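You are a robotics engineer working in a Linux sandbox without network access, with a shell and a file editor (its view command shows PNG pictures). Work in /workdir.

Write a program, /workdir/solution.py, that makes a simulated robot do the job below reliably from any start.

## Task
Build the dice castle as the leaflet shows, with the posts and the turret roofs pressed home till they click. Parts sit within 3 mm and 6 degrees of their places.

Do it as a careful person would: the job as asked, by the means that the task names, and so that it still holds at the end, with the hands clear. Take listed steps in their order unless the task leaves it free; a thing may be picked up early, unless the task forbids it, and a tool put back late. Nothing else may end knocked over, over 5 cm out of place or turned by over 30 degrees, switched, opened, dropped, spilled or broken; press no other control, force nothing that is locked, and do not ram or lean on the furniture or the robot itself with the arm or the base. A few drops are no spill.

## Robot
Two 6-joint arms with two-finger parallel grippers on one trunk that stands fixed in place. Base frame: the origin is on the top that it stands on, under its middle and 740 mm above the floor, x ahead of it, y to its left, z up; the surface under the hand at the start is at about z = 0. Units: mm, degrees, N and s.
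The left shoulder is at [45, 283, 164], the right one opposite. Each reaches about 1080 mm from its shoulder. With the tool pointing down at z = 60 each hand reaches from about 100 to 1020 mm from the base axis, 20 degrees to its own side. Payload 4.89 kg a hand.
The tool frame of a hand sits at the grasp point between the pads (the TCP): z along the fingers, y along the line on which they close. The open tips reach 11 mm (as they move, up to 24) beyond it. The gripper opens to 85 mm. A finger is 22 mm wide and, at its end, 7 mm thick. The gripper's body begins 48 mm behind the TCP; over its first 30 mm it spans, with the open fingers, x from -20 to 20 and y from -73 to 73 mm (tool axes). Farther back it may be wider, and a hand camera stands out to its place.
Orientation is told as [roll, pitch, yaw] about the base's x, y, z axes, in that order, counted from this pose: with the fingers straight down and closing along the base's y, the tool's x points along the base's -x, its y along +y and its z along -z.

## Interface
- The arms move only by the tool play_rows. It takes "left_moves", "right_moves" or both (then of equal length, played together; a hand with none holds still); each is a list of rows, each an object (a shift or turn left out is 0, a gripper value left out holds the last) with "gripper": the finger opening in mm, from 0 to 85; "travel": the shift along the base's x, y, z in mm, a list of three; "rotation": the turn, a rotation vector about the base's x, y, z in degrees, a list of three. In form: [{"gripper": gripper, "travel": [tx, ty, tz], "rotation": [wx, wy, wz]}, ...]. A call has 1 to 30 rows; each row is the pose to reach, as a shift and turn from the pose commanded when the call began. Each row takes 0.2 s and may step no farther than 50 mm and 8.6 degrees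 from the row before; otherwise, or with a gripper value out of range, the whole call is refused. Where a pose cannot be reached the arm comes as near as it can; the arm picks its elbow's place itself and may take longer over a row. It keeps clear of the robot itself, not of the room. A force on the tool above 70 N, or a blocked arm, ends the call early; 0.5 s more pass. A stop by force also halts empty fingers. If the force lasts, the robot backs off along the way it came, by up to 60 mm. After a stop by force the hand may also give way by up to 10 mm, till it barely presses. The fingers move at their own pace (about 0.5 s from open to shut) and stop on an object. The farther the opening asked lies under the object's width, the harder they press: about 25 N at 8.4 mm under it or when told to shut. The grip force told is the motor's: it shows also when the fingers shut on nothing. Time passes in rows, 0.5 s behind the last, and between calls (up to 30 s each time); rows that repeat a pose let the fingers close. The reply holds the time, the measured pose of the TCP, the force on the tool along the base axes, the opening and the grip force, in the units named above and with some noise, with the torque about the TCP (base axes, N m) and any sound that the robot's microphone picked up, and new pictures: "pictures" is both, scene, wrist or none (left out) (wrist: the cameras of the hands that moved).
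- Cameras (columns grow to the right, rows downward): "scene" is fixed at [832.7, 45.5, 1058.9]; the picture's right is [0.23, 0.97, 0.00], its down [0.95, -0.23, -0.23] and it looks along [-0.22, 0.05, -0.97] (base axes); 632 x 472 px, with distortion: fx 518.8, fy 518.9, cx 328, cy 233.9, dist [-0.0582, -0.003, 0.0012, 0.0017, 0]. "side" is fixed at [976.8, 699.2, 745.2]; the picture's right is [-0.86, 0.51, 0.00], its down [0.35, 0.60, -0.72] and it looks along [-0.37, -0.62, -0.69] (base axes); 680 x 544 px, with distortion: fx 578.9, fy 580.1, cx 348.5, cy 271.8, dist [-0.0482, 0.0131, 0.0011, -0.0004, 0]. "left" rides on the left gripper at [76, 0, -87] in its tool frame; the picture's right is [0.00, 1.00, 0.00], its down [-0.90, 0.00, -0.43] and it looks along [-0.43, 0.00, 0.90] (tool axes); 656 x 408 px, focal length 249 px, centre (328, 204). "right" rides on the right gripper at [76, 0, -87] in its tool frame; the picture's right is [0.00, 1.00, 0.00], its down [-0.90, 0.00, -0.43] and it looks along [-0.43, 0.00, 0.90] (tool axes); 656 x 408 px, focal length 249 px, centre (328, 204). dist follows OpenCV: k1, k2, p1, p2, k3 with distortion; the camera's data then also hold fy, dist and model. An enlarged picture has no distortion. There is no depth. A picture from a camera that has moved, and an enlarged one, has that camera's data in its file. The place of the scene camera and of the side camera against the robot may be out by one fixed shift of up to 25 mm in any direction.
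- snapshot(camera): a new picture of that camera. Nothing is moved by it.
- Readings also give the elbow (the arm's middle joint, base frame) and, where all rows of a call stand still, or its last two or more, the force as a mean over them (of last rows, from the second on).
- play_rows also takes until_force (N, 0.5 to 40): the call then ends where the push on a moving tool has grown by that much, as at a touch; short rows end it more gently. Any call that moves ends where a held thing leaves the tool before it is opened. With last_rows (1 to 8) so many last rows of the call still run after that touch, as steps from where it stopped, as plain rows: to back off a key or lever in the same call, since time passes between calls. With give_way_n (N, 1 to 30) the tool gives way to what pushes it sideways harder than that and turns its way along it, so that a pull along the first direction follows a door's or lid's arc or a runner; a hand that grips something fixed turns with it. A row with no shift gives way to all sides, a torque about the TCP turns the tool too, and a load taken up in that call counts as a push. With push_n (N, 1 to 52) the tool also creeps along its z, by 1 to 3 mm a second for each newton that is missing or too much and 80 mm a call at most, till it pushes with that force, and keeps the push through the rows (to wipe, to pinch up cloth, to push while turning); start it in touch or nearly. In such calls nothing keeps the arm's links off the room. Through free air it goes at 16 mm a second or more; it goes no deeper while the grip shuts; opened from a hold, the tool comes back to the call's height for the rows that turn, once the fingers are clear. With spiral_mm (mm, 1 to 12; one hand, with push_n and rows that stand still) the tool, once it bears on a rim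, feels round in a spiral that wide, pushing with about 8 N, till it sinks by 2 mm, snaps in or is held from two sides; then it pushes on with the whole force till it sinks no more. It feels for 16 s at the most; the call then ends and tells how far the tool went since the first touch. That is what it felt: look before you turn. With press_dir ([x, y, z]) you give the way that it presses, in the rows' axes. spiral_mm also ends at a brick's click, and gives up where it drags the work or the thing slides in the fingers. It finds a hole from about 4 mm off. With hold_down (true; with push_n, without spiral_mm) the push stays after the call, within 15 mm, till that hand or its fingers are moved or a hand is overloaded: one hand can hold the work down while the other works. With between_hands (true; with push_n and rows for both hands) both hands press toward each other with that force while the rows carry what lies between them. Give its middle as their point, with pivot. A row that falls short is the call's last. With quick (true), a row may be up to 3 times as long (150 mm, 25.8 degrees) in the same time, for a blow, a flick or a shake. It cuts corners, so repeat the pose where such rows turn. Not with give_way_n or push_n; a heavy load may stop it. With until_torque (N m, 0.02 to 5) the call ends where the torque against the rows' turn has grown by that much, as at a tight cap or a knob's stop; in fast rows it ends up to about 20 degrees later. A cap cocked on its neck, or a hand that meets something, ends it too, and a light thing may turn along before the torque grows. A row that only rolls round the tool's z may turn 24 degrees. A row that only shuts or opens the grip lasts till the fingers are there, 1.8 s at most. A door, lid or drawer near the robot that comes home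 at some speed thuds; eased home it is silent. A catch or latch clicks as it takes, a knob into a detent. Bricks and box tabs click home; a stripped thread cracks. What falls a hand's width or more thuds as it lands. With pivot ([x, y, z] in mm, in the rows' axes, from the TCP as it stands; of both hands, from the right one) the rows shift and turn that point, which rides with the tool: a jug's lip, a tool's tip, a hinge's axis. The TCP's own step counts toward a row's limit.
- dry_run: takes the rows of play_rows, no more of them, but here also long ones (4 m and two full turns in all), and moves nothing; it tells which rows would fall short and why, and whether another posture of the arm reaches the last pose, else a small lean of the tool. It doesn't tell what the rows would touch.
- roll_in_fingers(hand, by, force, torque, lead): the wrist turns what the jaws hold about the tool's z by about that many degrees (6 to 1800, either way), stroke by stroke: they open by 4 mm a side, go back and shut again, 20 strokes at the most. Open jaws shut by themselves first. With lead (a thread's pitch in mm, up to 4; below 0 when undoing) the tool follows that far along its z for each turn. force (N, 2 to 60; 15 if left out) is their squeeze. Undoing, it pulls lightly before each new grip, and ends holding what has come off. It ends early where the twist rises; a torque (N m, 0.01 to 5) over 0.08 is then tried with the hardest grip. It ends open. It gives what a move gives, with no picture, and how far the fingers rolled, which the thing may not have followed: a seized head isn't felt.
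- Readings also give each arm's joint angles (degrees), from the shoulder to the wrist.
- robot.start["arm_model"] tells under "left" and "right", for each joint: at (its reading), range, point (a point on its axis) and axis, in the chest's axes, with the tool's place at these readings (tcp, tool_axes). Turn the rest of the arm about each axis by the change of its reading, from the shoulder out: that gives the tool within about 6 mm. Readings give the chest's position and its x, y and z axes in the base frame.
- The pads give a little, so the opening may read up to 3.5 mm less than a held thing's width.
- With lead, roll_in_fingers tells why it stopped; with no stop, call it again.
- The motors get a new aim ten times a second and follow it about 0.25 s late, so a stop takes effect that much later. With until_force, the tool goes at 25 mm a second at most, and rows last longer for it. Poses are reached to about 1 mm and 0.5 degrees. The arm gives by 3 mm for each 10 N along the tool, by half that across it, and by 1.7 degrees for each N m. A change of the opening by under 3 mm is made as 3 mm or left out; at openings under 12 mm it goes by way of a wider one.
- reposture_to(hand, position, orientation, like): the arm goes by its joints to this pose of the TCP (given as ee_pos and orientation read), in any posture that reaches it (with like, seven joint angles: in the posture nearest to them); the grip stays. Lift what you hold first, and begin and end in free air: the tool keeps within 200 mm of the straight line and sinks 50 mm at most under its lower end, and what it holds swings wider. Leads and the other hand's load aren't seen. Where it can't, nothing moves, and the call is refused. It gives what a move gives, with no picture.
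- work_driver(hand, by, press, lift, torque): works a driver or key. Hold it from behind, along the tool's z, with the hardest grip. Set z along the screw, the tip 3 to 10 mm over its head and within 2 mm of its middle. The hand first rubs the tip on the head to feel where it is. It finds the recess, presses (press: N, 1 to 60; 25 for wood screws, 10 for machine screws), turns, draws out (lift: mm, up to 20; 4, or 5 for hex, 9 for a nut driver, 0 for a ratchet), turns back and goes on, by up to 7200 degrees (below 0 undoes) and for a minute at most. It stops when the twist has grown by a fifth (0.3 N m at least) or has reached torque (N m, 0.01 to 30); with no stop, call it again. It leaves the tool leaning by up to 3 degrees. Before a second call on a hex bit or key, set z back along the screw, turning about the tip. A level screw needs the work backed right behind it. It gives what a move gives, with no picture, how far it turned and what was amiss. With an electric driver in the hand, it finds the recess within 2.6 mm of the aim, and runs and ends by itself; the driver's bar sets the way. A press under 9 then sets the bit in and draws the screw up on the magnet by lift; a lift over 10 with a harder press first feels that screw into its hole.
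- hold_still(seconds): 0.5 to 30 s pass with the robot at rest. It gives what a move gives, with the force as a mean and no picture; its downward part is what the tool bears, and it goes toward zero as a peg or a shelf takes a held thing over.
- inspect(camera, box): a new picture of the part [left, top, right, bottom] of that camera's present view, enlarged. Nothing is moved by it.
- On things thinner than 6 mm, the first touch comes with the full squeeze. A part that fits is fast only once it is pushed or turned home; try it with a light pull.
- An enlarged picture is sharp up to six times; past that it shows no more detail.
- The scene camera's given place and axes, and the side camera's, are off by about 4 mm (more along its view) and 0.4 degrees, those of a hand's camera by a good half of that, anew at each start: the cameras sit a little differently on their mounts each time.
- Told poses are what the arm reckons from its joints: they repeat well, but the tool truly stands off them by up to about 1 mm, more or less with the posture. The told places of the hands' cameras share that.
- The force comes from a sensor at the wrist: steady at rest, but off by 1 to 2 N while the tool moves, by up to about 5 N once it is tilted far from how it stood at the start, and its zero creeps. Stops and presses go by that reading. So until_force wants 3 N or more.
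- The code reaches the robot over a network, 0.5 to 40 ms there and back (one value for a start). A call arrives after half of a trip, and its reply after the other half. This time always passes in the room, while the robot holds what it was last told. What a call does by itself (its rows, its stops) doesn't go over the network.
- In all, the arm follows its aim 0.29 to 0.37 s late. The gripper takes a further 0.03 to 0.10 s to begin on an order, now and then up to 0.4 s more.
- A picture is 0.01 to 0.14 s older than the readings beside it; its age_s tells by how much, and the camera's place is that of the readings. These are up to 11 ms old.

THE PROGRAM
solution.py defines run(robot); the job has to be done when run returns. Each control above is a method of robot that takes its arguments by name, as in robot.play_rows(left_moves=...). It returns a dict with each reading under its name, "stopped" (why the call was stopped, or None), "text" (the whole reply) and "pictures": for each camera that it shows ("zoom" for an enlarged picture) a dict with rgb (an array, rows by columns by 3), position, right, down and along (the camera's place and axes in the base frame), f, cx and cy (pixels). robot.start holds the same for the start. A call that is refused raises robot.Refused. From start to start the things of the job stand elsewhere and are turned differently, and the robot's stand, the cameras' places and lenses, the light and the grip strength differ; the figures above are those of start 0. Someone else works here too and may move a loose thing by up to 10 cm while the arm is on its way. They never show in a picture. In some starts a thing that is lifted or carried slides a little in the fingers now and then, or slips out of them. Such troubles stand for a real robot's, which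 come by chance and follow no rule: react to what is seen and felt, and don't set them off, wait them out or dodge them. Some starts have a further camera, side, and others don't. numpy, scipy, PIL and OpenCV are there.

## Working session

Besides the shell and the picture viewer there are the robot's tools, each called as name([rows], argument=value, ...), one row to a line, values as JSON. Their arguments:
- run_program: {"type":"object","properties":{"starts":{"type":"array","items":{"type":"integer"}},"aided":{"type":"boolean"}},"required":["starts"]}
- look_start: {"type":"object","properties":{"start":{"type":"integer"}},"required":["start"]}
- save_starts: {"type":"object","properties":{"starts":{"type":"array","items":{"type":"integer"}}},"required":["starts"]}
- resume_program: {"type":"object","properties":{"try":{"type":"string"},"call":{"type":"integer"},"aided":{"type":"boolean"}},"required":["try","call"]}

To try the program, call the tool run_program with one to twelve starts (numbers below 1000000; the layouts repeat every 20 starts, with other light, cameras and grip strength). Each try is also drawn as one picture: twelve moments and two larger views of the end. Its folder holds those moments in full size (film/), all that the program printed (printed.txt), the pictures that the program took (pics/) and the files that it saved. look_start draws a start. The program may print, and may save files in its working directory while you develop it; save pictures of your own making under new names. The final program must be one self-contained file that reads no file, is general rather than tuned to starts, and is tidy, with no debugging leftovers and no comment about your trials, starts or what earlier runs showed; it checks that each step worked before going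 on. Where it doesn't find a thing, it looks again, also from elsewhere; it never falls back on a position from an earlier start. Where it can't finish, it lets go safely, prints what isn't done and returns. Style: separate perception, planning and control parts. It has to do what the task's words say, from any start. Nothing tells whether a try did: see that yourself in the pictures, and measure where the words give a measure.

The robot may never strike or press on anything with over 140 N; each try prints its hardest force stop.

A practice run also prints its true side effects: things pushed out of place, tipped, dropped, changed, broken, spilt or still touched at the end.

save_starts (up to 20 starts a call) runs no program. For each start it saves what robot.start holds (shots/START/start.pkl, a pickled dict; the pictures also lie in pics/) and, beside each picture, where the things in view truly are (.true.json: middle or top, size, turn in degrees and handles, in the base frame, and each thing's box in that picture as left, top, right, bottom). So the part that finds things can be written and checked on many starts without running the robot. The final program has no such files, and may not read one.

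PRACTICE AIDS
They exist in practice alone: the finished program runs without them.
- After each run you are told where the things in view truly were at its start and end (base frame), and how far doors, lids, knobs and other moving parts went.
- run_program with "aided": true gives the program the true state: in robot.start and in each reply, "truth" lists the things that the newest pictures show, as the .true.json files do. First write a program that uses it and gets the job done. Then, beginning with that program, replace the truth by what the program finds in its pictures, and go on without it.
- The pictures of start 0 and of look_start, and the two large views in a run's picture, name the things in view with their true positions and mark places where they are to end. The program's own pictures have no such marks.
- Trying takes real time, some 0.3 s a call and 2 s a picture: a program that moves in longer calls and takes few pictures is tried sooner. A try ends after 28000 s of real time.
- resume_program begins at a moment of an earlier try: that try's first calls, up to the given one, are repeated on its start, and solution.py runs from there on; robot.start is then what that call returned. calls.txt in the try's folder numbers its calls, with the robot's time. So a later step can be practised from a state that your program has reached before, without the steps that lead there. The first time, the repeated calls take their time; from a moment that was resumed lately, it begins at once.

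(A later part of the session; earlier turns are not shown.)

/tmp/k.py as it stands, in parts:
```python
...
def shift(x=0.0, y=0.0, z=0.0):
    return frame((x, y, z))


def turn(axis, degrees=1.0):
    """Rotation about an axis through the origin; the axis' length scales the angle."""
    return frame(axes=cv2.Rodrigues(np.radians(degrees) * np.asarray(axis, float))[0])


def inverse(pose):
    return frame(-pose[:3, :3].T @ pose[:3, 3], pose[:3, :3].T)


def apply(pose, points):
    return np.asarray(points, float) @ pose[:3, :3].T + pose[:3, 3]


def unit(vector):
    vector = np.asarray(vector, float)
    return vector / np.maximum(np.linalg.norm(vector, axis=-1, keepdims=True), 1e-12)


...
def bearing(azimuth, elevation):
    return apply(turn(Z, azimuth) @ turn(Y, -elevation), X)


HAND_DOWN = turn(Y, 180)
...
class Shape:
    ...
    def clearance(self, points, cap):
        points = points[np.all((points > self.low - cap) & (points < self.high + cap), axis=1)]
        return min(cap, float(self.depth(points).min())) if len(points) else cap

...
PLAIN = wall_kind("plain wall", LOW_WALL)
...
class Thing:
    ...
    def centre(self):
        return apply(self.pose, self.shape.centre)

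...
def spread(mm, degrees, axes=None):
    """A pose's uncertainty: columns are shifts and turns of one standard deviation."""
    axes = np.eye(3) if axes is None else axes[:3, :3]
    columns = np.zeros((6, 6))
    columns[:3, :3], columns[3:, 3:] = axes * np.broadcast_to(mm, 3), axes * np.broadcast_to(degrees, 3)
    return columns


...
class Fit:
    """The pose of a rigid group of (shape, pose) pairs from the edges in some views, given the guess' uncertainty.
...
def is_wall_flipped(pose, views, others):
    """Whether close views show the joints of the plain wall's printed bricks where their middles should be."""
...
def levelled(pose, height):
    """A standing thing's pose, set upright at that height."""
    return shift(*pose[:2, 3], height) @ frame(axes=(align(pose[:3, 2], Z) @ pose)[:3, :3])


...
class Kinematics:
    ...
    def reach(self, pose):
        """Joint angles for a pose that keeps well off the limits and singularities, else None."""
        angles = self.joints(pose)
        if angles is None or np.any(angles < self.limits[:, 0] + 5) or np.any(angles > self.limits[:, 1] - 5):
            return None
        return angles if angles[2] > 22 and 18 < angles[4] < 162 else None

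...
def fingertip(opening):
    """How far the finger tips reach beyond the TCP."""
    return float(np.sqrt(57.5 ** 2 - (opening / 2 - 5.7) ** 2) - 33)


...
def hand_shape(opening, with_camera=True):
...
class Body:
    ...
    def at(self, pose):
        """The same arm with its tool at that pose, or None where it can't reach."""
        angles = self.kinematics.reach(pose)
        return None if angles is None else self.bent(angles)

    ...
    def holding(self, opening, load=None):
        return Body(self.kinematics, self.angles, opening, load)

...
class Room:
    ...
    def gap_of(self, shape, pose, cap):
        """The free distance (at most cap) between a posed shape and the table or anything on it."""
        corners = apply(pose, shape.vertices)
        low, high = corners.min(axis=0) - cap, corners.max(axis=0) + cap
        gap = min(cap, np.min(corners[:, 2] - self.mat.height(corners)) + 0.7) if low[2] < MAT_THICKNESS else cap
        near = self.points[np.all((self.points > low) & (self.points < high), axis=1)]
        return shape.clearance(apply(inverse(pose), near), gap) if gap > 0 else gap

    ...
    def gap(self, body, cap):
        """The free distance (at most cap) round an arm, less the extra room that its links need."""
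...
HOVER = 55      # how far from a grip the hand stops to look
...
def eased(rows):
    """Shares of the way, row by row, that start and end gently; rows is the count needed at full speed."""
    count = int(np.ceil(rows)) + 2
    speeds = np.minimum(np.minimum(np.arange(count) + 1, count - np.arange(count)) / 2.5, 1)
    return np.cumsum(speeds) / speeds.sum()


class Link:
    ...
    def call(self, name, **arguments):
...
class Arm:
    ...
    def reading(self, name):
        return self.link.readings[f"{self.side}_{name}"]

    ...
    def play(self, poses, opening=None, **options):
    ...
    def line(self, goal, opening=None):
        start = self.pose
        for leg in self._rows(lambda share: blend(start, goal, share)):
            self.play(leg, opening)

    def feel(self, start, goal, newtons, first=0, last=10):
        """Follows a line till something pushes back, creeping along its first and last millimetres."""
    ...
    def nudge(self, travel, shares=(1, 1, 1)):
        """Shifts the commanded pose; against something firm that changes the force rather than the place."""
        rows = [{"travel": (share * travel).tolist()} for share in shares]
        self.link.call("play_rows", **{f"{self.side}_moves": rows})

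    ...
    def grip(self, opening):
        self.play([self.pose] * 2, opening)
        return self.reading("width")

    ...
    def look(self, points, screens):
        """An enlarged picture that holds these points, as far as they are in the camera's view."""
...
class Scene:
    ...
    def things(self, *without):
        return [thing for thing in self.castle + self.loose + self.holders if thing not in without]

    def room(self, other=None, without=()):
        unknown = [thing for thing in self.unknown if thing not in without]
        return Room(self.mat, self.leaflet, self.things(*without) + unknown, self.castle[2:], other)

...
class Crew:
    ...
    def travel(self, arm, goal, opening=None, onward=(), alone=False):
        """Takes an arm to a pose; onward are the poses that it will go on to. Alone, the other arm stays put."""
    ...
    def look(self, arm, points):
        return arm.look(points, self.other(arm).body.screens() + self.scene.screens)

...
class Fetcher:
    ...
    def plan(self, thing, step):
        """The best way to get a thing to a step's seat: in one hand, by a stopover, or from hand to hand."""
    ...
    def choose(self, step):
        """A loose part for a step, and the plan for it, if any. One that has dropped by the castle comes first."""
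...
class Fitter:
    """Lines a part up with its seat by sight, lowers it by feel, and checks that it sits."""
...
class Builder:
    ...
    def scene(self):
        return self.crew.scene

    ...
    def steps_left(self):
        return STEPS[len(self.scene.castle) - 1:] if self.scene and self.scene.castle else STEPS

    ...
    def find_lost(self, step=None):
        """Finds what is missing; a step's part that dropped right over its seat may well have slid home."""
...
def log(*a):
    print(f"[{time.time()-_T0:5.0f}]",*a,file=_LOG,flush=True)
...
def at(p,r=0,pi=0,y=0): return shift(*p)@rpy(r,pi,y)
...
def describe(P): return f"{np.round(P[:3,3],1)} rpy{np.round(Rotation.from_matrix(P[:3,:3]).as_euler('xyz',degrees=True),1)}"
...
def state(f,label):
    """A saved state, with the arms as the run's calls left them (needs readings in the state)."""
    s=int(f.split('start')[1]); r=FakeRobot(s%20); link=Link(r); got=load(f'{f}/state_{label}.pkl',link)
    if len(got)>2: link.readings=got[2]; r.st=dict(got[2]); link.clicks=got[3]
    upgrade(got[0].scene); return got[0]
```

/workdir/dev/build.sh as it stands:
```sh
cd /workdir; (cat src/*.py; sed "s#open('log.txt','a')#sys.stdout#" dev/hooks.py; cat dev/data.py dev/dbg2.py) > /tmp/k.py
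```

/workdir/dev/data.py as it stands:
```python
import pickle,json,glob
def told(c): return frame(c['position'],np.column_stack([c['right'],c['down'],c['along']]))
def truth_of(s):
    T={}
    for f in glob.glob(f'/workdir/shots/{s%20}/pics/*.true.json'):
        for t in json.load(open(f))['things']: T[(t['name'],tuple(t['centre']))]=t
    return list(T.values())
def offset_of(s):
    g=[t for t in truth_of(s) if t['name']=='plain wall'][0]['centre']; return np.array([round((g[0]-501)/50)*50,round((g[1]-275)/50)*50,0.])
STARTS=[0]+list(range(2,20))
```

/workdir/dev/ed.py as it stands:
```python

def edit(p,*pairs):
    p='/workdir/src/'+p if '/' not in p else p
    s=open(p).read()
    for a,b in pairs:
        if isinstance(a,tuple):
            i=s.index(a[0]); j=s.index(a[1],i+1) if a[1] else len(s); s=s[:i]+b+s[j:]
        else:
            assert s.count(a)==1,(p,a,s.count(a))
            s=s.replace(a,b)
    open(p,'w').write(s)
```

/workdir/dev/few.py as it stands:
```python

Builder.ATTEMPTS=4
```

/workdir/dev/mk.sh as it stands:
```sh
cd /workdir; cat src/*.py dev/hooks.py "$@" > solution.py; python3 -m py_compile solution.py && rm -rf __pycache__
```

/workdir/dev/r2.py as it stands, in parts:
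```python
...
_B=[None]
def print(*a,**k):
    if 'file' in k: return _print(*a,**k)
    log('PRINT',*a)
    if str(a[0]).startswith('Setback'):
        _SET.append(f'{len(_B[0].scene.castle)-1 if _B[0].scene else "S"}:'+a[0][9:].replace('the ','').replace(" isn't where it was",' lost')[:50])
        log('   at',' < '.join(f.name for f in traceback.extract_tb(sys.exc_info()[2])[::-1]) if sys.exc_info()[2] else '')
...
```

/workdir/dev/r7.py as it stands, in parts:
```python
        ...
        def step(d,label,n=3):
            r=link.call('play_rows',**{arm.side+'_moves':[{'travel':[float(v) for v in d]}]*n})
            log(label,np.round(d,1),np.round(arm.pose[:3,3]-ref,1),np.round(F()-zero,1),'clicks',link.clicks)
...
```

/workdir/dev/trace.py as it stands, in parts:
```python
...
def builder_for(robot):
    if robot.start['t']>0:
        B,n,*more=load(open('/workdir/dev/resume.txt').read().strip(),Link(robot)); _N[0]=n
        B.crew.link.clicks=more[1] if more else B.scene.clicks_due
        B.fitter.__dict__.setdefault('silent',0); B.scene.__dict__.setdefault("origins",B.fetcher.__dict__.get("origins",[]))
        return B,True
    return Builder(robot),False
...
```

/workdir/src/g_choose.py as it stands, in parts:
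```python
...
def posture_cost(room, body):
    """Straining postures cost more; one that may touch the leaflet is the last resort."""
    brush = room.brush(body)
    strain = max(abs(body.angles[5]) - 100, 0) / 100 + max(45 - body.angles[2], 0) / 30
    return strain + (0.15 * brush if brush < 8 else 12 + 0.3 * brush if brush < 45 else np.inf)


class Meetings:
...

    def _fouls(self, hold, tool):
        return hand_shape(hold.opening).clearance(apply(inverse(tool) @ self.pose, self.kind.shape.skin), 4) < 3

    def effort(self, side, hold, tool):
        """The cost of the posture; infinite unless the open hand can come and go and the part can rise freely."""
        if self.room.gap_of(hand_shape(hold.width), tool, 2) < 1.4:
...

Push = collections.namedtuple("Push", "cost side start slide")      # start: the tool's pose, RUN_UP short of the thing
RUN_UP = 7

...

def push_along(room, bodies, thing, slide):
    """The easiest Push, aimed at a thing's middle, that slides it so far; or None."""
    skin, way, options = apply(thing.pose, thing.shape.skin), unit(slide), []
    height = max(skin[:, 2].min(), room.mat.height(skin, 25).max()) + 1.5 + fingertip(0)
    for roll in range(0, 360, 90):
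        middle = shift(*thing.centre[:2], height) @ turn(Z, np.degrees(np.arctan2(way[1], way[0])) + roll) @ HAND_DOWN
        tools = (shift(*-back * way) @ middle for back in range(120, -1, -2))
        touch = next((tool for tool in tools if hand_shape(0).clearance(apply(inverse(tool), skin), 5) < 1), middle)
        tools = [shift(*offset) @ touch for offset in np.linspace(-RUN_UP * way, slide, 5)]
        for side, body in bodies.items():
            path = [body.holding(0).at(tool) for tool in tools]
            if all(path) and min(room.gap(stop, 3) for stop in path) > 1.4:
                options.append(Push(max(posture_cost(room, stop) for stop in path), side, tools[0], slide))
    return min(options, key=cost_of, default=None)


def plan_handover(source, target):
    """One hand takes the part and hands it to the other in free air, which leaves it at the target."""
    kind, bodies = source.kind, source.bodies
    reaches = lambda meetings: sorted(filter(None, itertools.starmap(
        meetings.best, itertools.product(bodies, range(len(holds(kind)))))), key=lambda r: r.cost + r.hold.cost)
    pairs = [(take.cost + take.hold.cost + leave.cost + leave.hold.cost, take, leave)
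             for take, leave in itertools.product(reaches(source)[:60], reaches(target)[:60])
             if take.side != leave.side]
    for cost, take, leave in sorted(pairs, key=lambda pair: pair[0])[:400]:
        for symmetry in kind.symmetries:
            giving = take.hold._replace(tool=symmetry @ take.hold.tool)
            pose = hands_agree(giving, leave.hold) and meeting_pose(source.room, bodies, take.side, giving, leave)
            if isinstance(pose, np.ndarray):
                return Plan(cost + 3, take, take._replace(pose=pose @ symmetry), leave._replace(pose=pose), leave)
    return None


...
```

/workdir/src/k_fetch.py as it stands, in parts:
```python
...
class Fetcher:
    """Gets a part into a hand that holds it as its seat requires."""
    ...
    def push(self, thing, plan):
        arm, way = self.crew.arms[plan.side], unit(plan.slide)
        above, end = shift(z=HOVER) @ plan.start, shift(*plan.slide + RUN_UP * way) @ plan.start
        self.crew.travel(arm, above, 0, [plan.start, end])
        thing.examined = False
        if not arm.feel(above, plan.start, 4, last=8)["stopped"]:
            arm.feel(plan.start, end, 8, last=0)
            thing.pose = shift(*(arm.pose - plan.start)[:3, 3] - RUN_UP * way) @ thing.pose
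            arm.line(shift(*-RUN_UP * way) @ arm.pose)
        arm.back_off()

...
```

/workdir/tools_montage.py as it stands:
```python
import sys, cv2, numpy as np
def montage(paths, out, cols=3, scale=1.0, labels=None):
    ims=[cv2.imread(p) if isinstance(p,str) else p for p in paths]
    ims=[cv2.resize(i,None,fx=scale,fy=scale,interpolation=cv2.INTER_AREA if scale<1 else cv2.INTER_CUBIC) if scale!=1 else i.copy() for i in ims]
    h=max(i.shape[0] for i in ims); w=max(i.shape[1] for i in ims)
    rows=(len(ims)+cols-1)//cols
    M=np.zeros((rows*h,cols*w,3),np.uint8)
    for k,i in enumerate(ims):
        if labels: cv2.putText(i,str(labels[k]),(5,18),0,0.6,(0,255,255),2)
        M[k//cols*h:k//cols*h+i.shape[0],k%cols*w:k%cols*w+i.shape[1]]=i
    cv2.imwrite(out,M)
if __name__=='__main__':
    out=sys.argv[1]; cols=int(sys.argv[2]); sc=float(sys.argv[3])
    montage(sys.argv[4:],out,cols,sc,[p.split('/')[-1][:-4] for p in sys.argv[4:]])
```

resume_program(try="044_start99", call=490, aided=true)

```text
start 99: the program ran to its end; ended at 1259 s after 78 calls; force stops 0; side effects: none; picture: runs/047_start99/film.png
truly, at the start (base frame, mm): dice ramp middle [595.0, -181.0, 26.0], turned 57.0 degrees; battlement ring middle [594.0, -67.0, 19.0], turned 0.0 degrees; gate wall middle [501.0, 275.0, 56.0], turned 90.0 degrees; plain wall middle [501.0, 375.0, 56.0], turned 90.0 degrees; window wall middle [530.0, 459.0, 62.0], turned -180.0 degrees; window wall middle [530.0, 519.0, 62.0], turned -180.0 degrees; orange baffle middle [634.0, 275.0, 46.0], turned 90.0 degrees; yellow baffle middle [631.0, 385.0, 58.0], turned 90.0 degrees; banner middle [730.0, 285.0, 44.0], turned 90.0 degrees; banner middle [730.0, 385.0, 44.0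], turned 90.0 degrees; corner post middle [500.0, 5.0, 71.0], turned 90.0 degrees; corner post middle [500.0, -60.0, 71.0], turned 90.0 degrees; corner post middle [500.0, -125.0, 71.0], turned 90.0 degrees; corner post middle [500.0, -190.0, 71.0], turned 90.0 degrees; turret roof middle [671.0, -158.0, 14.0], turned 62.0 degrees; turret roof middle [444.0, -102.0, 8.0], turned 52.0 degrees
truly, at the end (base frame, mm): dice ramp middle [585.0, 135.0, 29.0], turned 90.0 degrees; battlement ring middle [595.0, -68.0, 19.0], turned 0.0 degrees; gate wall middle [503.0, 275.0, 56.0], turned 90.0 degrees; plain wall middle [560.0, 396.0, 8.0], turned 145.0 degrees; window wall middle [530.0, 457.0, 61.0], turned 180.0 degrees; window wall middle [530.0, 517.0, 61.0], turned 180.0 degrees; orange baffle middle [634.0, 275.0, 46.0], turned 90.0 degrees; yellow baffle middle [631.0, 385.0, 58.0], turned 90.0 degrees; banner middle [730.0, 285.0, 44.0], turned 90.0 degrees; banner middle [730.0, 385.0, 44.0], turned 90.0 degrees; corner post middle [548.0, 171.0, 75.0], turned 90.0 degrees; corner post middle [620.0, 171.0, 77.0], turned 90.0 degrees; corner post middle [548.0, 99.0, 75.0], turned -90.0 degrees; corner post middle [620.0, 99.0, 75.0], turned 90.0 degrees; turret roof middle [671.0, -158.0, 14.0], turned 62.0 degrees; turret roof middle [444.0, -102.0, 8.0], turned 55.0 degrees
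GAVE UP ['5:plain wall lost', '5:plain wall lost', '5:left arm was stopped: stopped in row 2 (left hand)', '5:plain wall lost']
```

```bash
cd /workdir; grep -E "PRINT|plan |grip |TOUCH|grasp|clicks" runs/047_start99/log.txt | grep -v saved | head -30 | cut -c1-190
```

```text
[   33]   plan plain wall [531.6 354.5   8.6] rpy[ 61.3  88.8 116.4] truth-model [-0.2 -0.5 -1.1] tilt 90 turn None 12.2 l1w63>>r0
[   38]    fit1 grasp plain wall v1 sup0.86 d[-0.5  0.2  0.  -1.1 -0.2  0.1] sd[0.1 0.1 0.2 0.2 0.4 0.1]
[   40]   #509 t1101.4 l {'until_force': 5} pos[548.5, 385.3, 21.9] F[-0.1, 0.9, 1.5] w77.1 stopped in row 15 (left hand): TOUCH 
[   42]     grip 54 -> 51.9 F[-2.3, 2.1, 13.9] z29.3 gf4.7
[   43]     grip 77 -> 76.8 F[0.0, 0.0, -0.6] z29.8 gf0.1
[   43] PRINT Setback: the plain wall isn't where it was
[   43]    at grasp < take < fetch < mount < _mount < persist
[   69]   plan plain wall [531.1 355.3   8.7] rpy[-74.2  88.5 -19.1] truth-model [ 0.3 -0.3 -1. ] tilt 90 turn None 12.4 l1w63>>r0
[   73]    fit4 grasp plain wall v1 sup0.88 d[ 0.1 -0.3 -0.1 -0.   0.9 -0.1] sd[0.1 0.1 0.2 0.2 0.4 0.1]
[   76]   #532 t1161.5 l {'until_force': 5} pos[547.9, 386.3, 23.0] F[-0.2, 0.8, 1.9] w76.8 stopped in row 15 (left hand): TOUCH 
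[   78]     grip 54 -> 54.5 F[-0.2, -1.2, 9.7] z29.0 gf1.6
[   78]     grip 77 -> 76.8 F[0.3, -0.1, -0.5] z29.3 gf0.1
[   79] PRINT Setback: the plain wall isn't where it was
[   79]    at grasp < take < fetch < mount < _mount < persist
[  108]   plan plain wall [531.  354.5   9.1] rpy[ 97.6  89.4 152.7] truth-model [ 0.3  0.5 -1.1] tilt 90 turn None 12.6 l1w63>>r0
[  113]    fit7 grasp plain wall v1 sup0.87 d[ 0.2  0.5 -0.2 -0.5 -0.2 -0.1] sd[0.1 0.1 0.2 0.2 0.4 0.1]
[  115]   #555 t1227.7 l {'until_force': 5} pos[548.6, 385.8, 22.1] F[0.5, 0.6, 0.6] w76.8 stopped in row 15 (left hand): TOUCH 
[  117] PRINT Setback: the left arm was stopped: stopped in row 2 (left hand): the held thing left the tool; the commanded pose is now the measured one
[  117]    at play < grip < _grip < <genexpr> < shut_on < grasp < take < fetch < mount < _mount < persist
[  122]   plan plain wall [531.  354.5   9.1] rpy[ 97.6  89.4 152.7] truth-model [ 0.3 -0.5 -1.1] tilt 90 turn None 12.7 l1w63>>r0
[  125]    fit8 grasp plain wall v1 sup0.87 d[ 0.5 -0.2 -0.1 -0.5 -0.2 -0.2] sd[0.1 0.1 0.2 0.2 0.4 0.1]
[  127]   #561 t1243.3 l {'until_force': 5} pos[548.8, 384.8, 20.6] F[0.4, 0.8, 0.0] w77.7 stopped in row 15 (left hand): TOUCH 
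[  129]     grip 54 -> 52.8 F[-3.2, -0.8, 17.2] z29.2 gf5.3
[  130]     grip 77 -> 77.1 F[-1.1, 0.3, -0.4] z29.7 gf0.0
[  131] PRINT Setback: the plain wall isn't where it was
[  131]    at grasp < take < fetch < mount < _mount < persist
[  131] PRINT Not done: plain wall, gate wall, window wall, window wall, orange baffle, yellow baffle, ring, roof, roof, roof, roof, banner, banner
```

```bash
cd /workdir; for f in runs/0[234]*/log.txt; do grep -E "plan .*w63|TOUCH|PRINT|STEP" $f | grep -A2 -E "plan .*wall.*w63" | grep -v '^--' | awk -v f=$(basename $(dirname $f)) '/plan /{if(l)print l; l=f" "$(NF-4)" "$(NF)} /TOUCH/{match($0,/pos\[[^]]*\]/); p=substr($0,RSTART,RLENGTH); match($0,/F\[[^]]*\] w[0-9.]*/); l=l" | "p" "substr($0,RSTART,RLENGTH)} /PRINT/{l=l" | "substr($0,24,30)} END{if(l)print l}'; done | grep -v -E "^04[4-7]" | cut -c1-200 | head -40
```

```text
024_start30 99 l6w63>>r0 | pos[546.7, 138.4, 121.2] F[0.4, -0.1, 0.3] w3.2
025_start34 102 l3w63>>r0 | pos[585.5, 70.8, 246.8] F[0.7, 0.7, 1.3] w3.2 | pos[585.8, 70.1, 247.1] F[0.5, 0.4, 1.7] w3.2
025_start36 90 l1w63>>r0 | the plain wall isn't where it 
025_start36 90 l1w63>>r0 | the plain wall isn't where it 
025_start36 90 l0w63>>r0 | the plain wall isn't where it 
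025_start36 90 l1w63>>r0 | the plain wall isn't where it 
025_start36 90 l0w63>>r0 | the plain wall isn't where it 
025_start36 90 l1w63>>r0 | the plain wall isn't where it 
025_start36 90 l1w63>>r0 | the plain wall isn't where it 
025_start36 90 l1w63>>r0 | the plain wall isn't where it 
025_start36 90 l1w63>>r0 | the plain wall isn't where it  | the plain wall isn't where it 
030_start36 90 l2w63>>r0 | pos[546.8, 34.4, 125.4] F[-0.7, 0.4, 0.6] w3.2
039_start82 90 l1w63>>r0 | pos[547.7, 35.2, 236.1] F[0.6, -1.0, 2.2] w3.2 | pos[547.0, 34.3, 236.0] F[0.0, -0.7, 1.6] w3.2
039_start84 90 l1w63>>r0 | pos[547.9, 33.7, 235.6] F[0.2, 0.5, 1.2] w3.1 | pos[546.8, 33.8, 235.6] F[-0.5, -0.2, 1.0] w3.1
039_start86 107 l17w63>>r0 | pos[485.1, 314.2, 34.0] F[0.1, -1.6, 2.2] w77.1 | the window wall isn't where it
039_start86 105 r15w63>>l0 | the window wall isn't where it
039_start86 103 r29w63>>l0 | pos[582.7, 71.7, 135.2] F[0.1, -0.1, 1.0] w3.2
041_start85 6 l84w63>>r0 | pos[580.7, 484.5, 58.1] F[-0.6, 0.3, 0.9] w77.6 | the window wall isn't where it
042_start83 90 l0w63>>r15 | pos[613.4, 276.3, 20.3] F[-0.1, 0.1, 1.6] w76.8 | pos[669.1, 129.9, 124.5] F[-0.3, 0.2, 0.6] w3.2
042_start87 90 l1w63>>r0 | pos[547.5, 85.6, 125.7] F[0.6, 1.3, 1.3] w3.3
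042_start87 90 r1w63>>l0 | pos[583.2, 121.6, 135.3] F[-0.2, -0.4, 1.0] w3.3 | pos[619.5, 121.1, 163.4] F[-0.5, -0.2, 0.8] w0.0
042_start99 90 l15w63>>r0 | pos[561.2, 395.3, 22.3] F[-1.5, 1.1, 1.6] w77.1 | the left arm fell short
042_start99 90 l15w63>>r0 | pos[558.9, 398.2, 22.3] F[-1.0, 0.3, 0.8] w77.1 | the left arm fell short
042_start99 90 l15w63>>r0 | the left arm fell short
042_start99 90 l15w63>>r0 | pos[556.6, 400.0, 23.0] F[-1.2, 0.7, 1.9] w77.7 | the left arm was stopped: stop
042_start99 90 l15w63>>r0 | the plain wall isn't where it  | the plain wall isn't where it 
042_start99 90 l16w63>>r0 | pos[535.0, 394.5, 22.1] F[-0.4, -0.3, 2.0] w77.1 | the left arm fell short
042_start99 90 l16w63>>r0 | the plain wall isn't where it  | as been moved.
042_start99 90 l1w63>>r0 | the left arm fell short
042_start99 90 l1w63>>r0 | the left arm fell short
042_start99 90 l15w63>>r0 | pos[527.4, 403.9, 22.0] F[-0.2, -0.9, 2.5] w77.1 | the left arm fell short
042_start99 90 l1w63>>r0 | pos[534.6, 404.7, 21.2] F[0.3, 0.5, -0.1] w77.7 | the plain wall isn't where it 
042_start99 90 l15w63>>r0 | pos[530.6, 403.2, 24.7] F[0.5, 2.8, 2.4] w69.6 | the left arm fell short
042_start99 90 l15w63>>r0 | the left arm fell short
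042_start99 90 l0w63>>r0 | the plain wall isn't where it  | the plain wall isn't where it 
```

```bash
cd /workdir; cat > dev/x1.py <<'E'

def run(robot):
    B,_=builder_for(robot); _B[0]=B; step=B.steps_left[0]
    B.find_lost(step); thing,plan=B.fetcher.choose(step); reach=plan.take; hold=reach.hold
    arm=B.crew.arms[reach.side]; tool=reach.pose@hold.tool; pose=thing.pose
    B.crew.travel(arm,tool@shift(z=-HOVER),hold.opening,[tool])
    for name,opening,lift,stages in eval(open('/workdir/dev/x1.txt').read()):
        log('VARIANT',name,opening,lift,stages)
        try:
            arm.line(tool@shift(z=-HOVER),opening)
            view=B.crew.look(arm,apply(pose,thing.shape.vertices*1.15))
            fit=Fit([(thing.shape,pose)],spread((2.5,2.5,.8),(.7,.7,1.5)),[view],B.scene.things(thing))
            pose,tool=fit.pose,fit.motion@tool
            t=levelled(tool@HAND_DOWN,tool[2,3])@HAND_DOWN
            arm.line(t@shift(z=12-HOVER)); arm.feel(t@shift(z=12-HOVER),t@shift(z=12),5,last=18)
            log('   tilt',arm.reading('orientation'),'tip z',round(arm.pose[2,3]-fingertip(opening),1))
            if lift: arm.nudge(lift*Z)
            for s in stages:
                arm.link.call('play_rows',**{f'{arm.side}_moves':[{'gripper':float(s)}]*2})
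                log(f'    to {s} -> {arm.reading("width")} F{arm.reading("wrist_force")} T{arm.reading("ft_torque")} z{arm.pose[2,3]:.1f} gf{arm.reading("gripper_force")}')
            if arm.reading('width')>60.5:
                p=arm.pose; arm.line(shift(z=15)@p); log('    lifted',arm.reading('width'),arm.reading('gripper_force'))
                B.crew.link.call('hold_still',seconds=1); arm.grip(0)
                if arm.reading('width')>50: arm.line(p)
        except Setback as e: log('   setback',e)
        arm.link.call('play_rows',**{f'{arm.side}_moves':[{'gripper':77.}]*3})
E
cat > dev/x1.txt <<'E'
[('a',77,0,(73,70,67,64,61,58)),('b',70,0,(67,64,61,58)),('c',70,0,(61,)),('d',77,1,(67,61)),('e',70,-1,(66,62)),('f',70,0,(54,)),('g',77,0,(61,))]
E
sh dev/mk.sh dev/trace.py dev/r2.py dev/x1.py
```

```text
(no output)
```

resume_program(try="044_start99", call=490, aided=true)

```text
start 99: the program ran to its end; ended at 1196 s after 78 calls; force stops 0; side effects: none; picture: runs/048_start99/film.png
truly, at the start (base frame, mm): dice ramp middle [595.0, -181.0, 26.0], turned 57.0 degrees; battlement ring middle [594.0, -67.0, 19.0], turned 0.0 degrees; gate wall middle [501.0, 275.0, 56.0], turned 90.0 degrees; plain wall middle [501.0, 375.0, 56.0], turned 90.0 degrees; window wall middle [530.0, 459.0, 62.0], turned -180.0 degrees; window wall middle [530.0, 519.0, 62.0], turned -180.0 degrees; orange baffle middle [634.0, 275.0, 46.0], turned 90.0 degrees; yellow baffle middle [631.0, 385.0, 58.0], turned 90.0 degrees; banner middle [730.0, 285.0, 44.0], turned 90.0 degrees; banner middle [730.0, 385.0, 44.0], turned 90.0 degrees; corner post middle [500.0, 5.0, 71.0], turned 90.0 degrees; corner post middle [500.0, -60.0, 71.0],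 turned 90.0 degrees; corner post middle [500.0, -125.0, 71.0], turned 90.0 degrees; corner post middle [500.0, -190.0, 71.0], turned 90.0 degrees; turret roof middle [671.0, -158.0, 14.0], turned 62.0 degrees; turret roof middle [444.0, -102.0, 8.0], turned 52.0 degrees
truly, at the end (base frame, mm): dice ramp middle [582.0, 136.0, 29.0], turned 91.0 degrees; battlement ring middle [593.0, -67.0, 19.0], turned 0.0 degrees; gate wall middle [496.0, 276.0, 56.0], turned 90.0 degrees; plain wall middle [555.0, 398.0, 8.0], turned 142.0 degrees; window wall middle [525.0, 464.0, 61.0], turned -180.0 degrees; window wall middle [525.0, 518.0, 61.0], turned -180.0 degrees; orange baffle middle [630.0, 276.0, 46.0], turned 90.0 degrees; yellow baffle middle [627.0, 387.0, 58.0], turned 90.0 degrees; banner middle [726.0, 287.0, 44.0], turned 90.0 degrees; banner middle [726.0, 387.0, 44.0], turned 90.0 degrees; corner post middle [545.0, 172.0, 75.0], turned 90.0 degrees; corner post middle [617.0, 172.0, 77.0], turned 90.0 degrees; corner post middle [546.0, 100.0, 75.0], turned -89.0 degrees; corner post middle [618.0, 100.0, 75.0], turned 90.0 degrees; turret roof middle [670.0, -156.0, 14.0], turned 63.0 degrees; turret roof middle [442.0, -102.0, 8.0], turned 41.0 degrees
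```

```bash
cd /workdir; sed -n '/VARIANT/,$p' runs/048_start99/log.txt | grep -v -E "fit[0-9]|TOUCH" | cut -c9-150
```

```text
VARIANT a 77 0 (73, 70, 67, 64, 61, 58)
   tilt [0.2, -0.1, 40.3] tip z 7.3
    to 73 -> 73.7 F[0.6, 0.2, 4.2] T[-0.25, -0.1, 0.02] z23.6 gf2.2
    to 70 -> 71.3 F[0.8, -1.7, 5.3] T[-0.35, -0.12, 0.0] z24.4 gf3.4
    to 67 -> 67.9 F[0.3, -1.6, 8.5] T[-0.39, -0.04, -0.05] z24.9 gf3.3
    to 64 -> 62.3 F[-0.2, 0.4, 12.9] T[-0.09, -0.02, 0.05] z27.1 gf5.4
    to 61 -> 59.7 F[-1.2, -0.1, 15.2] T[-0.15, -0.11, 0.03] z27.8 gf5.4
  #515 t1108.8 l {} pos[549.9, 386.1, 28.1] F[-3.0, 1.3, 8.4] w59.2 stopped in row 2 (left hand): the held thing left the tool 
    to 58 -> 59.2 F[-3.0, 1.3, 8.4] T[-0.01, 0.03, 0.04] z28.1 gf2.3
VARIANT b 70 0 (67, 64, 61, 58)
   tilt [-0.3, -0.1, 39.3] tip z 8.6
    to 67 -> 67.3 F[0.6, -0.3, 3.2] T[-0.23, -0.07, -0.01] z26.1 gf2.0
    to 64 -> 64.7 F[-0.7, -0.4, 5.6] T[-0.22, -0.15, 0.0] z26.5 gf1.6
    to 61 -> 61.5 F[0.7, -3.1, 7.9] T[-0.23, -0.17, -0.02] z27.6 gf2.8
    to 58 -> 55.7 F[-1.0, 0.8, 9.9] T[-0.04, 0.0, 0.03] z28.9 gf3.0
VARIANT c 70 0 (61,)
   tilt [-0.2, -0.3, 39.1] tip z 8.8
    to 61 -> 61.5 F[1.8, -1.3, 7.5] T[-0.11, -0.04, -0.05] z27.4 gf2.6
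    lifted 60.9 0.1
  #532 t1136.6 r {'seconds': 1} pos[670.4, 41.6, 122.8] F[0.4, -0.5, 1.1] w63.5  
    grip 0 -> 0.0 F[-0.2, 0.0, -0.8] z39.6 gf34.1
VARIANT d 77 1 (67, 61)
   tilt [-0.2, 0.4, 39.6] tip z 6.2
    to 67 -> 68.4 F[1.3, -2.9, 6.9] T[-0.27, -0.19, 0.01] z24.8 gf3.5
    to 61 -> 59.7 F[-1.0, -0.3, 14.9] T[0.11, 0.06, 0.04] z27.8 gf5.5
VARIANT e 70 -1 (66, 62)
   tilt [0.0, 0.2, 38.8] tip z 8.7
    to 66 -> 66.7 F[1.7, 0.3, 5.2] T[-0.27, 0.02, 0.02] z26.0 gf1.6
    to 62 -> 62.3 F[1.1, 0.0, 7.8] T[-0.11, 0.08, 0.02] z27.2 gf2.4
    lifted 62.1 0.2
  #551 t1167.4 r {'seconds': 1} pos[670.4, 41.6, 122.8] F[0.3, -0.5, 1.0] w63.5  
    grip 0 -> 0.0 F[0.2, 0.6, -1.0] z38.6 gf33.8
VARIANT f 70 0 (54,)
   tilt [0.2, 0.2, 38.8] tip z 8.7
    to 54 -> 54.5 F[-0.7, -0.1, 10.3] T[-0.11, -0.08, 0.0] z29.0 gf2.1
VARIANT g 77 0 (61,)
   tilt [0.0, -0.2, 38.7] tip z 5.6
    to 61 -> 69.3 F[4.8, -4.6, 7.5] T[-0.09, -0.01, 0.5] z22.7 gf31.5
    lifted 62.1 0.0
  #566 t1192.8 r {'seconds': 1} pos[670.4, 41.6, 122.8] F[0.7, -0.3, 0.8] w63.5  
    grip 0 -> 0.0 F[0.1, 0.4, 0.3] z34.6 gf31.5
```

```bash
cd /workdir; cat > /tmp/e.py <<'E'
exec(open('/workdir/dev/ed.py').read())
edit('g_choose.py',
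("""    def _fouls(self, hold, tool):
        return hand_shape(hold.opening).clearance(apply(inverse(tool) @ self.pose, self.kind.shape.skin), 4) < 3
""",'''    def _fouls(self, hold, tool):
        """Whether a swivelled hand would land on the part, or has too slight a hold of it to turn it."""
        skin = apply(inverse(tool) @ self.pose, self.kind.shape.skin)
        return hold.skims or hand_shape(hold.opening).clearance(skin, 4) < 3
'''),
(('Push = collections.namedtuple','RUN_UP = 7'),
'''# start: the tool's pose, RUN_UP short of the thing or, where the tips drag it, on top of it
Push = collections.namedtuple("Push", "cost side start slide drags")
'''),
(('def push_along(','def plan_handover'),
'''def push_along(room, bodies, thing, slide):
    """The easiest Push that slides a thing so far, from behind its middle or by its top if that is flat; or None."""
    skin, way, options = apply(thing.pose, thing.shape.skin), unit(slide), []
    height = max(skin[:, 2].min(), room.mat.height(skin, 25).max()) + 1.5 + fingertip(0)
    for roll in range(0, 360, 90):
        middle = shift(*thing.centre[:2], height) @ turn(Z, np.degrees(np.arctan2(way[1], way[0])) + roll) @ HAND_DOWN
        tools = (shift(*-back * way) @ middle for back in range(120, -1, -2))
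        touch = next((tool for tool in tools if hand_shape(0).clearance(apply(inverse(tool), skin), 5) < 1), middle)
        lines = [(False, [shift(*offset) @ touch for offset in np.linspace(-RUN_UP * way, slide, 5)])]
        if np.ptp(skin[:, 2]) < 8:
            top = Z * (thing.centre[2] + 2 + fingertip(0) - height)
            lines.append((True, [shift(*offset) @ middle for offset in np.linspace(top, top + slide, 5)]))
        for (drags, tools), (side, body) in itertools.product(lines, bodies.items()):
            path = [body.holding(0).at(tool) for tool in tools]
            if all(path) and min(room.gap(stop, 3) for stop in path) > 1.4:
                cost = max(posture_cost(room, stop) for stop in path) + 3 * drags
                options.append(Push(cost, side, tools[0], slide, drags))
    return min(options, key=cost_of, default=None)


'''))
edit('k_fetch.py',
("""        if not arm.feel(above, plan.start, 4, last=8)["stopped"]:
""","""        if plan.drags:
            arm.feel(above, shift(z=-6) @ plan.start, 4, last=12)
            arm.play([shift(*share * plan.slide) @ arm.pose for share in eased(10)], push_n=4)
            thing.pose = shift(*plan.slide) @ thing.pose
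        elif not arm.feel(above, plan.start, 4, last=8)["stopped"]:
"""))
E
python3 /tmp/e.py; cat >> dev/r2.py <<'E'
_opush=Fetcher.push
def _push(self,thing,plan):
    log('  PUSH',thing.kind.name,plan.side,plan.slide.round(),'drag' if plan.drags else 'push',f'{plan.cost:.1f}'); _opush(self,thing,plan)
Fetcher.push=_push
_osl=Fitter.castle_views
def _sl(self,arms,step,part):
    V=_osl(self,arms,step,part)
    if step.kind is PLAIN: log('  wall flipped?',[(int(np.sign(apply(inverse(part.pose),v.camera[:3,3])[0])),bool(is_wall_flipped(Fit([part],spread(2,2),V,self.crew.scene.things()).pose,[v],self.crew.scene.things()))) for v in V])
    return V
Fitter.castle_views=_sl
E
sh dev/mk.sh dev/trace.py dev/r2.py dev/few.py
```

```text
(no output)
```

resume_program(try="044_start99", call=490, aided=true)

```text
start 99: the program ran to its end; ended at 1235 s after 64 calls; force stops 0; side effects: none; picture: runs/049_start99/film.png
truly, at the start (base frame, mm): dice ramp middle [595.0, -181.0, 26.0], turned 57.0 degrees; battlement ring middle [594.0, -67.0, 19.0], turned 0.0 degrees; gate wall middle [501.0, 275.0, 56.0], turned 90.0 degrees; plain wall middle [501.0, 375.0, 56.0], turned 90.0 degrees; window wall middle [530.0, 459.0, 62.0], turned -180.0 degrees; window wall middle [530.0, 519.0, 62.0], turned -180.0 degrees; orange baffle middle [634.0, 275.0, 46.0], turned 90.0 degrees; yellow baffle middle [631.0, 385.0, 58.0], turned 90.0 degrees; banner middle [730.0, 285.0, 44.0], turned 90.0 degrees; banner middle [730.0, 385.0, 44.0], turned 90.0 degrees; corner post middle [500.0, 5.0, 71.0], turned 90.0 degrees; corner post middle [500.0, -60.0, 71.0], turned 90.0 degrees; corner post middle [500.0, -125.0, 71.0], turned 90.0 degrees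; corner post middle [500.0, -190.0, 71.0], turned 90.0 degrees; turret roof middle [671.0, -158.0, 14.0], turned 62.0 degrees; turret roof middle [444.0, -102.0, 8.0], turned 52.0 degrees
truly, at the end (base frame, mm): dice ramp middle [585.0, 135.0, 29.0], turned 90.0 degrees; battlement ring middle [595.0, -68.0, 19.0], turned 0.0 degrees; gate wall middle [503.0, 275.0, 56.0], turned 90.0 degrees; plain wall middle [560.0, 395.0, 8.0], turned 145.0 degrees; window wall middle [530.0, 457.0, 61.0], turned -180.0 degrees; window wall middle [530.0, 517.0, 61.0], turned -180.0 degrees; orange baffle middle [634.0, 275.0, 46.0], turned 90.0 degrees; yellow baffle middle [631.0, 385.0, 58.0], turned 90.0 degrees; banner middle [730.0, 285.0, 44.0], turned 90.0 degrees; banner middle [730.0, 385.0, 44.0], turned 90.0 degrees; corner post middle [548.0, 171.0, 75.0], turned 90.0 degrees; corner post middle [620.0, 171.0, 77.0], turned 90.0 degrees; corner post middle [548.0, 99.0, 75.0], turned -90.0 degrees; corner post middle [620.0, 99.0, 75.0], turned 90.0 degrees; turret roof middle [671.0, -158.0, 14.0], turned 62.0 degrees; turret roof middle [444.0, -102.0, 8.0], turned 54.0 degrees
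GAVE UP ['5:plain wall lost', '5:plain wall lost', '5:plain wall lost', '5:plain wall lost']
```

```bash
cd /workdir; grep -E "PRINT|plan |grip |TOUCH|push_n|PUSH|clicks|flipped|search " runs/049_start99/log.txt | grep -v saved | head -40 | cut -c1-190
```

```text
[   17]   search plain wall 3 views -> [531.  353.7   9.7] rpy[ 70.5  89.7 125.7] tilt 90 s0.84 truth-model [ 0.5  0.3 -1.8] tilt 90 turn None (2s)
[   30]   search plain wall 3 views -> [531.4 354.7   8.4] rpy[ 55.   88.8 110.1] tilt 89 s0.77 truth-model [-0.  -0.7 -1. ] tilt 90 turn None (2s)
[   34]   plan plain wall [531.4 354.7   8.4] rpy[ 55.   88.8 110.1] truth-model [-0.  -0.7 -1. ] tilt 90 turn None NONE
[   34] PRINT Setback: the plain wall isn't where it was
[   50]   search plain wall 3 views -> [530.6 354.1   9. ] rpy[-126.8   89.9  -71.6] tilt 90 s0.89 truth-model [ 0.9 -0.2 -0.9] tilt 90 turn None (2s)
[   65]   search plain wall 3 views -> [530.9 355.1   8.9] rpy[-77.3  89.  -22.1] tilt 90 s0.76 truth-model [ 0.5 -1.2 -1.1] tilt 90 turn None (2s)
[   67]   plan plain wall [530.9 355.1   8.9] rpy[-77.3  89.  -22.1] truth-model [ 0.5 -1.2 -1.1] tilt 90 turn None NONE
[   68] PRINT Setback: the plain wall isn't where it was
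[   83]   search plain wall 3 views -> [531.1 354.2   9.8] rpy[-154.6   89.8  -99.5] tilt 90 s0.84 truth-model [ 0.3 -0.2 -1.6] tilt 90 turn None (3s)
[   98]   search plain wall 3 views -> [531.2 354.2   9. ] rpy[105.9  89.5 161.1] tilt 90 s0.81 truth-model [ 0.3 -0.2 -0.9] tilt 90 turn None (3s)
[  101]   plan plain wall [531.2 354.2   9. ] rpy[105.9  89.5 161.1] truth-model [ 0.3 -0.2 -0.9] tilt 90 turn None NONE
[  102] PRINT Setback: the plain wall isn't where it was
[  117]   search plain wall 3 views -> [531.7 354.6   9.1] rpy[36.1 88.7 91.2] tilt 89 s0.82 truth-model [-0.3 -0.6 -2. ] tilt 90 turn None (3s)
[  132]   search plain wall 3 views -> [530.9 354.2   9.1] rpy[33.7 89.8 88.9] tilt 90 s0.81 truth-model [ 0.6 -0.2 -1.3] tilt 90 turn None (3s)
[  135]   plan plain wall [530.9 354.2   9.1] rpy[33.7 89.8 88.9] truth-model [ 0.6 -0.2 -1.3] tilt 90 turn None NONE
[  135] PRINT Setback: the plain wall isn't where it was
[  135] PRINT Not done: plain wall, gate wall, window wall, window wall, orange baffle, yellow baffle, ring, roof, roof, roof, roof, banner, banner
```

```bash
cd /workdir; sh dev/build.sh; grep -n "^def state" -A8 /tmp/k.py; cat > /tmp/p1.py <<'E'
exec(open('/tmp/k.py').read())
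B=state('runs/049_start99','5a1'); B=B[0] if isinstance(B,tuple) else B
sc=B.scene; thing=sc.lost[-1]; room=sc.room(); print(describe(thing.pose), [ (t.kind.name,t.centre.round()) for t in sc.things() if np.linalg.norm((t.centre-thing.centre)[:2])<130])
bodies={s:a.body for s,a in B.crew.arms.items()}
print('now',room.gap_of(thing.shape,shift(z=3)@thing.pose,5))
for az in range(0,360,15):
    g=[round(room.gap_of(thing.shape,shift(*d*bearing(az,0)+3*Z)@thing.pose,5),1) for d in (6,12,20,35,55)]
    if max(g)>0: p=push_along(room,bodies,thing,20*bearing(az,0)); print(az,g,p and (round(p.cost,1),p.drags))
E
python3 /tmp/p1.py
```

```text
2871:def state(f,label):
2872-    """A saved state, with the arms as the run's calls left them (needs readings in the state)."""
2873-    s=int(f.split('start')[1]); r=FakeRobot(s%20); link=Link(r); got=load(f'{f}/state_{label}.pkl',link)
2874-    if len(got)>2: link.readings=got[2]; r.st=dict(got[2]); link.clicks=got[3]
2875-    upgrade(got[0].scene); return got[0]
[531.4 354.7   8.4] rpy[ 55.   88.8 110.1] [('window wall', array([531., 460.,  62.])), ('window wall', array([531., 520.,  61.])), ('yellow baffle', array([632., 385.,  58.])), ('stand', array([500., 375.,  14.])), ('stand', array([531., 460.,  14.])), ('stand', array([531., 520.,  14.])), ('stand', array([615., 385.,  37.]))]
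now 1.2019447546188076
0 [0.4, -0.8, -0.8, -0.9, -0.9] None
15 [0.4, -0.8, -0.9, -1.0, -1.1] None
30 [-0.5, 0.4, -0.9, -1.1, -1.3] None
45 [-1.3, -0.9, 0.5, -0.6, -1.4] (np.float64(3.2), True)
270 [1.1, 1.6, 1.8, 2.8, 2.0] None
285 [1.0, 0.9, -0.6, -0.4, -0.2] None
300 [0.2, -0.7, -0.6, -0.5, -0.2] None
```

```bash
cd /workdir; cat > /tmp/e.py <<'E'
exec(open('/workdir/dev/ed.py').read())
edit('g_choose.py',
("top = Z * (thing.centre[2] + 2 + fingertip(0) - height)","top = 20 * way + Z * (thing.centre[2] + 2 + fingertip(0) - height)"))
E
python3 /tmp/e.py; sh dev/build.sh; echo "p=plan_push(room,bodies,thing); print(p and (p.cost,p.side,p.slide.round(),p.drags))" >> /tmp/p1.py; python3 /tmp/p1.py | tail -5;  sh dev/mk.sh dev/trace.py dev/r2.py dev/few.py
```

```text
45 [-1.3, -0.9, 0.5, -0.6, -1.4] (np.float64(3.2), True)
270 [1.1, 1.6, 1.8, 2.8, 2.0] (3.0, True)
285 [1.0, 0.9, -0.6, -0.4, -0.2] (3.0, True)
300 [0.2, -0.7, -0.6, -0.5, -0.2] (3.0, True)
(np.float64(5.148447979580151), 'left', array([ -0., -35.,   0.]), True)
```

resume_program(try="044_start99", call=490, aided=true)

```text
start 99: the program ran to its end; ended at 2232 s after 357 calls; force stops 0; side effects: none; picture: runs/050_start99/film.png
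truly, at the start (base frame, mm): dice ramp middle [595.0, -181.0, 26.0], turned 57.0 degrees; battlement ring middle [594.0, -67.0, 19.0], turned 0.0 degrees; gate wall middle [501.0, 275.0, 56.0], turned 90.0 degrees; plain wall middle [501.0, 375.0, 56.0], turned 90.0 degrees; window wall middle [530.0, 459.0, 62.0], turned -180.0 degrees; window wall middle [530.0, 519.0, 62.0], turned -180.0 degrees; orange baffle middle [634.0, 275.0, 46.0], turned 90.0 degrees; yellow baffle middle [631.0, 385.0, 58.0], turned 90.0 degrees; banner middle [730.0, 285.0, 44.0], turned 90.0 degrees; banner middle [730.0, 385.0, 44.0], turned 90.0 degrees; corner post middle [500.0, 5.0, 71.0], turned 90.0 degrees; corner post middle [500.0, -60.0, 71.0], turned 90.0 degrees; corner post middle [500.0, -125.0, 71.0], turned 90.0 degrees; corner post middle [500.0, -190.0, 71.0], turned 90.0 degrees; turret roof middle [671.0, -158.0, 14.0], turned 62.0 degrees; turret roof middle [444.0, -102.0, 8.0], turned 52.0 degrees
truly, at the end (base frame, mm): dice ramp middle [585.0, 135.0, 29.0], turned 90.0 degrees; battlement ring middle [595.0, -68.0, 19.0], turned 0.0 degrees; gate wall middle [503.0, 275.0, 56.0], turned 90.0 degrees; plain wall middle [560.0, 376.0, 8.0], turned 147.0 degrees; window wall middle [530.0, 457.0, 61.0], turned -180.0 degrees; window wall middle [530.0, 517.0, 61.0], turned -180.0 degrees; orange baffle middle [634.0, 275.0, 46.0], turned 90.0 degrees; yellow baffle middle [631.0, 385.0, 58.0], turned 90.0 degrees; banner middle [730.0, 285.0, 44.0], turned 90.0 degrees; banner middle [730.0, 385.0, 44.0], turned 90.0 degrees; corner post middle [548.0, 170.0, 75.0], turned 90.0 degrees; corner post middle [620.0, 171.0, 77.0], turned 90.0 degrees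; corner post middle [548.0, 98.0, 75.0], turned -90.0 degrees; corner post middle [620.0, 99.0, 75.0], turned 90.0 degrees; turret roof middle [671.0, -158.0, 14.0], turned 62.0 degrees; turret roof middle [444.0, -102.0, 8.0], turned 56.0 degrees
GAVE UP ["5:plain wall doesn't come to lie as wanted", "5:plain wall doesn't come to lie as wanted", "5:plain wall doesn't come to lie as wanted", "5:plain wall doesn't come to lie as wanted"]
```

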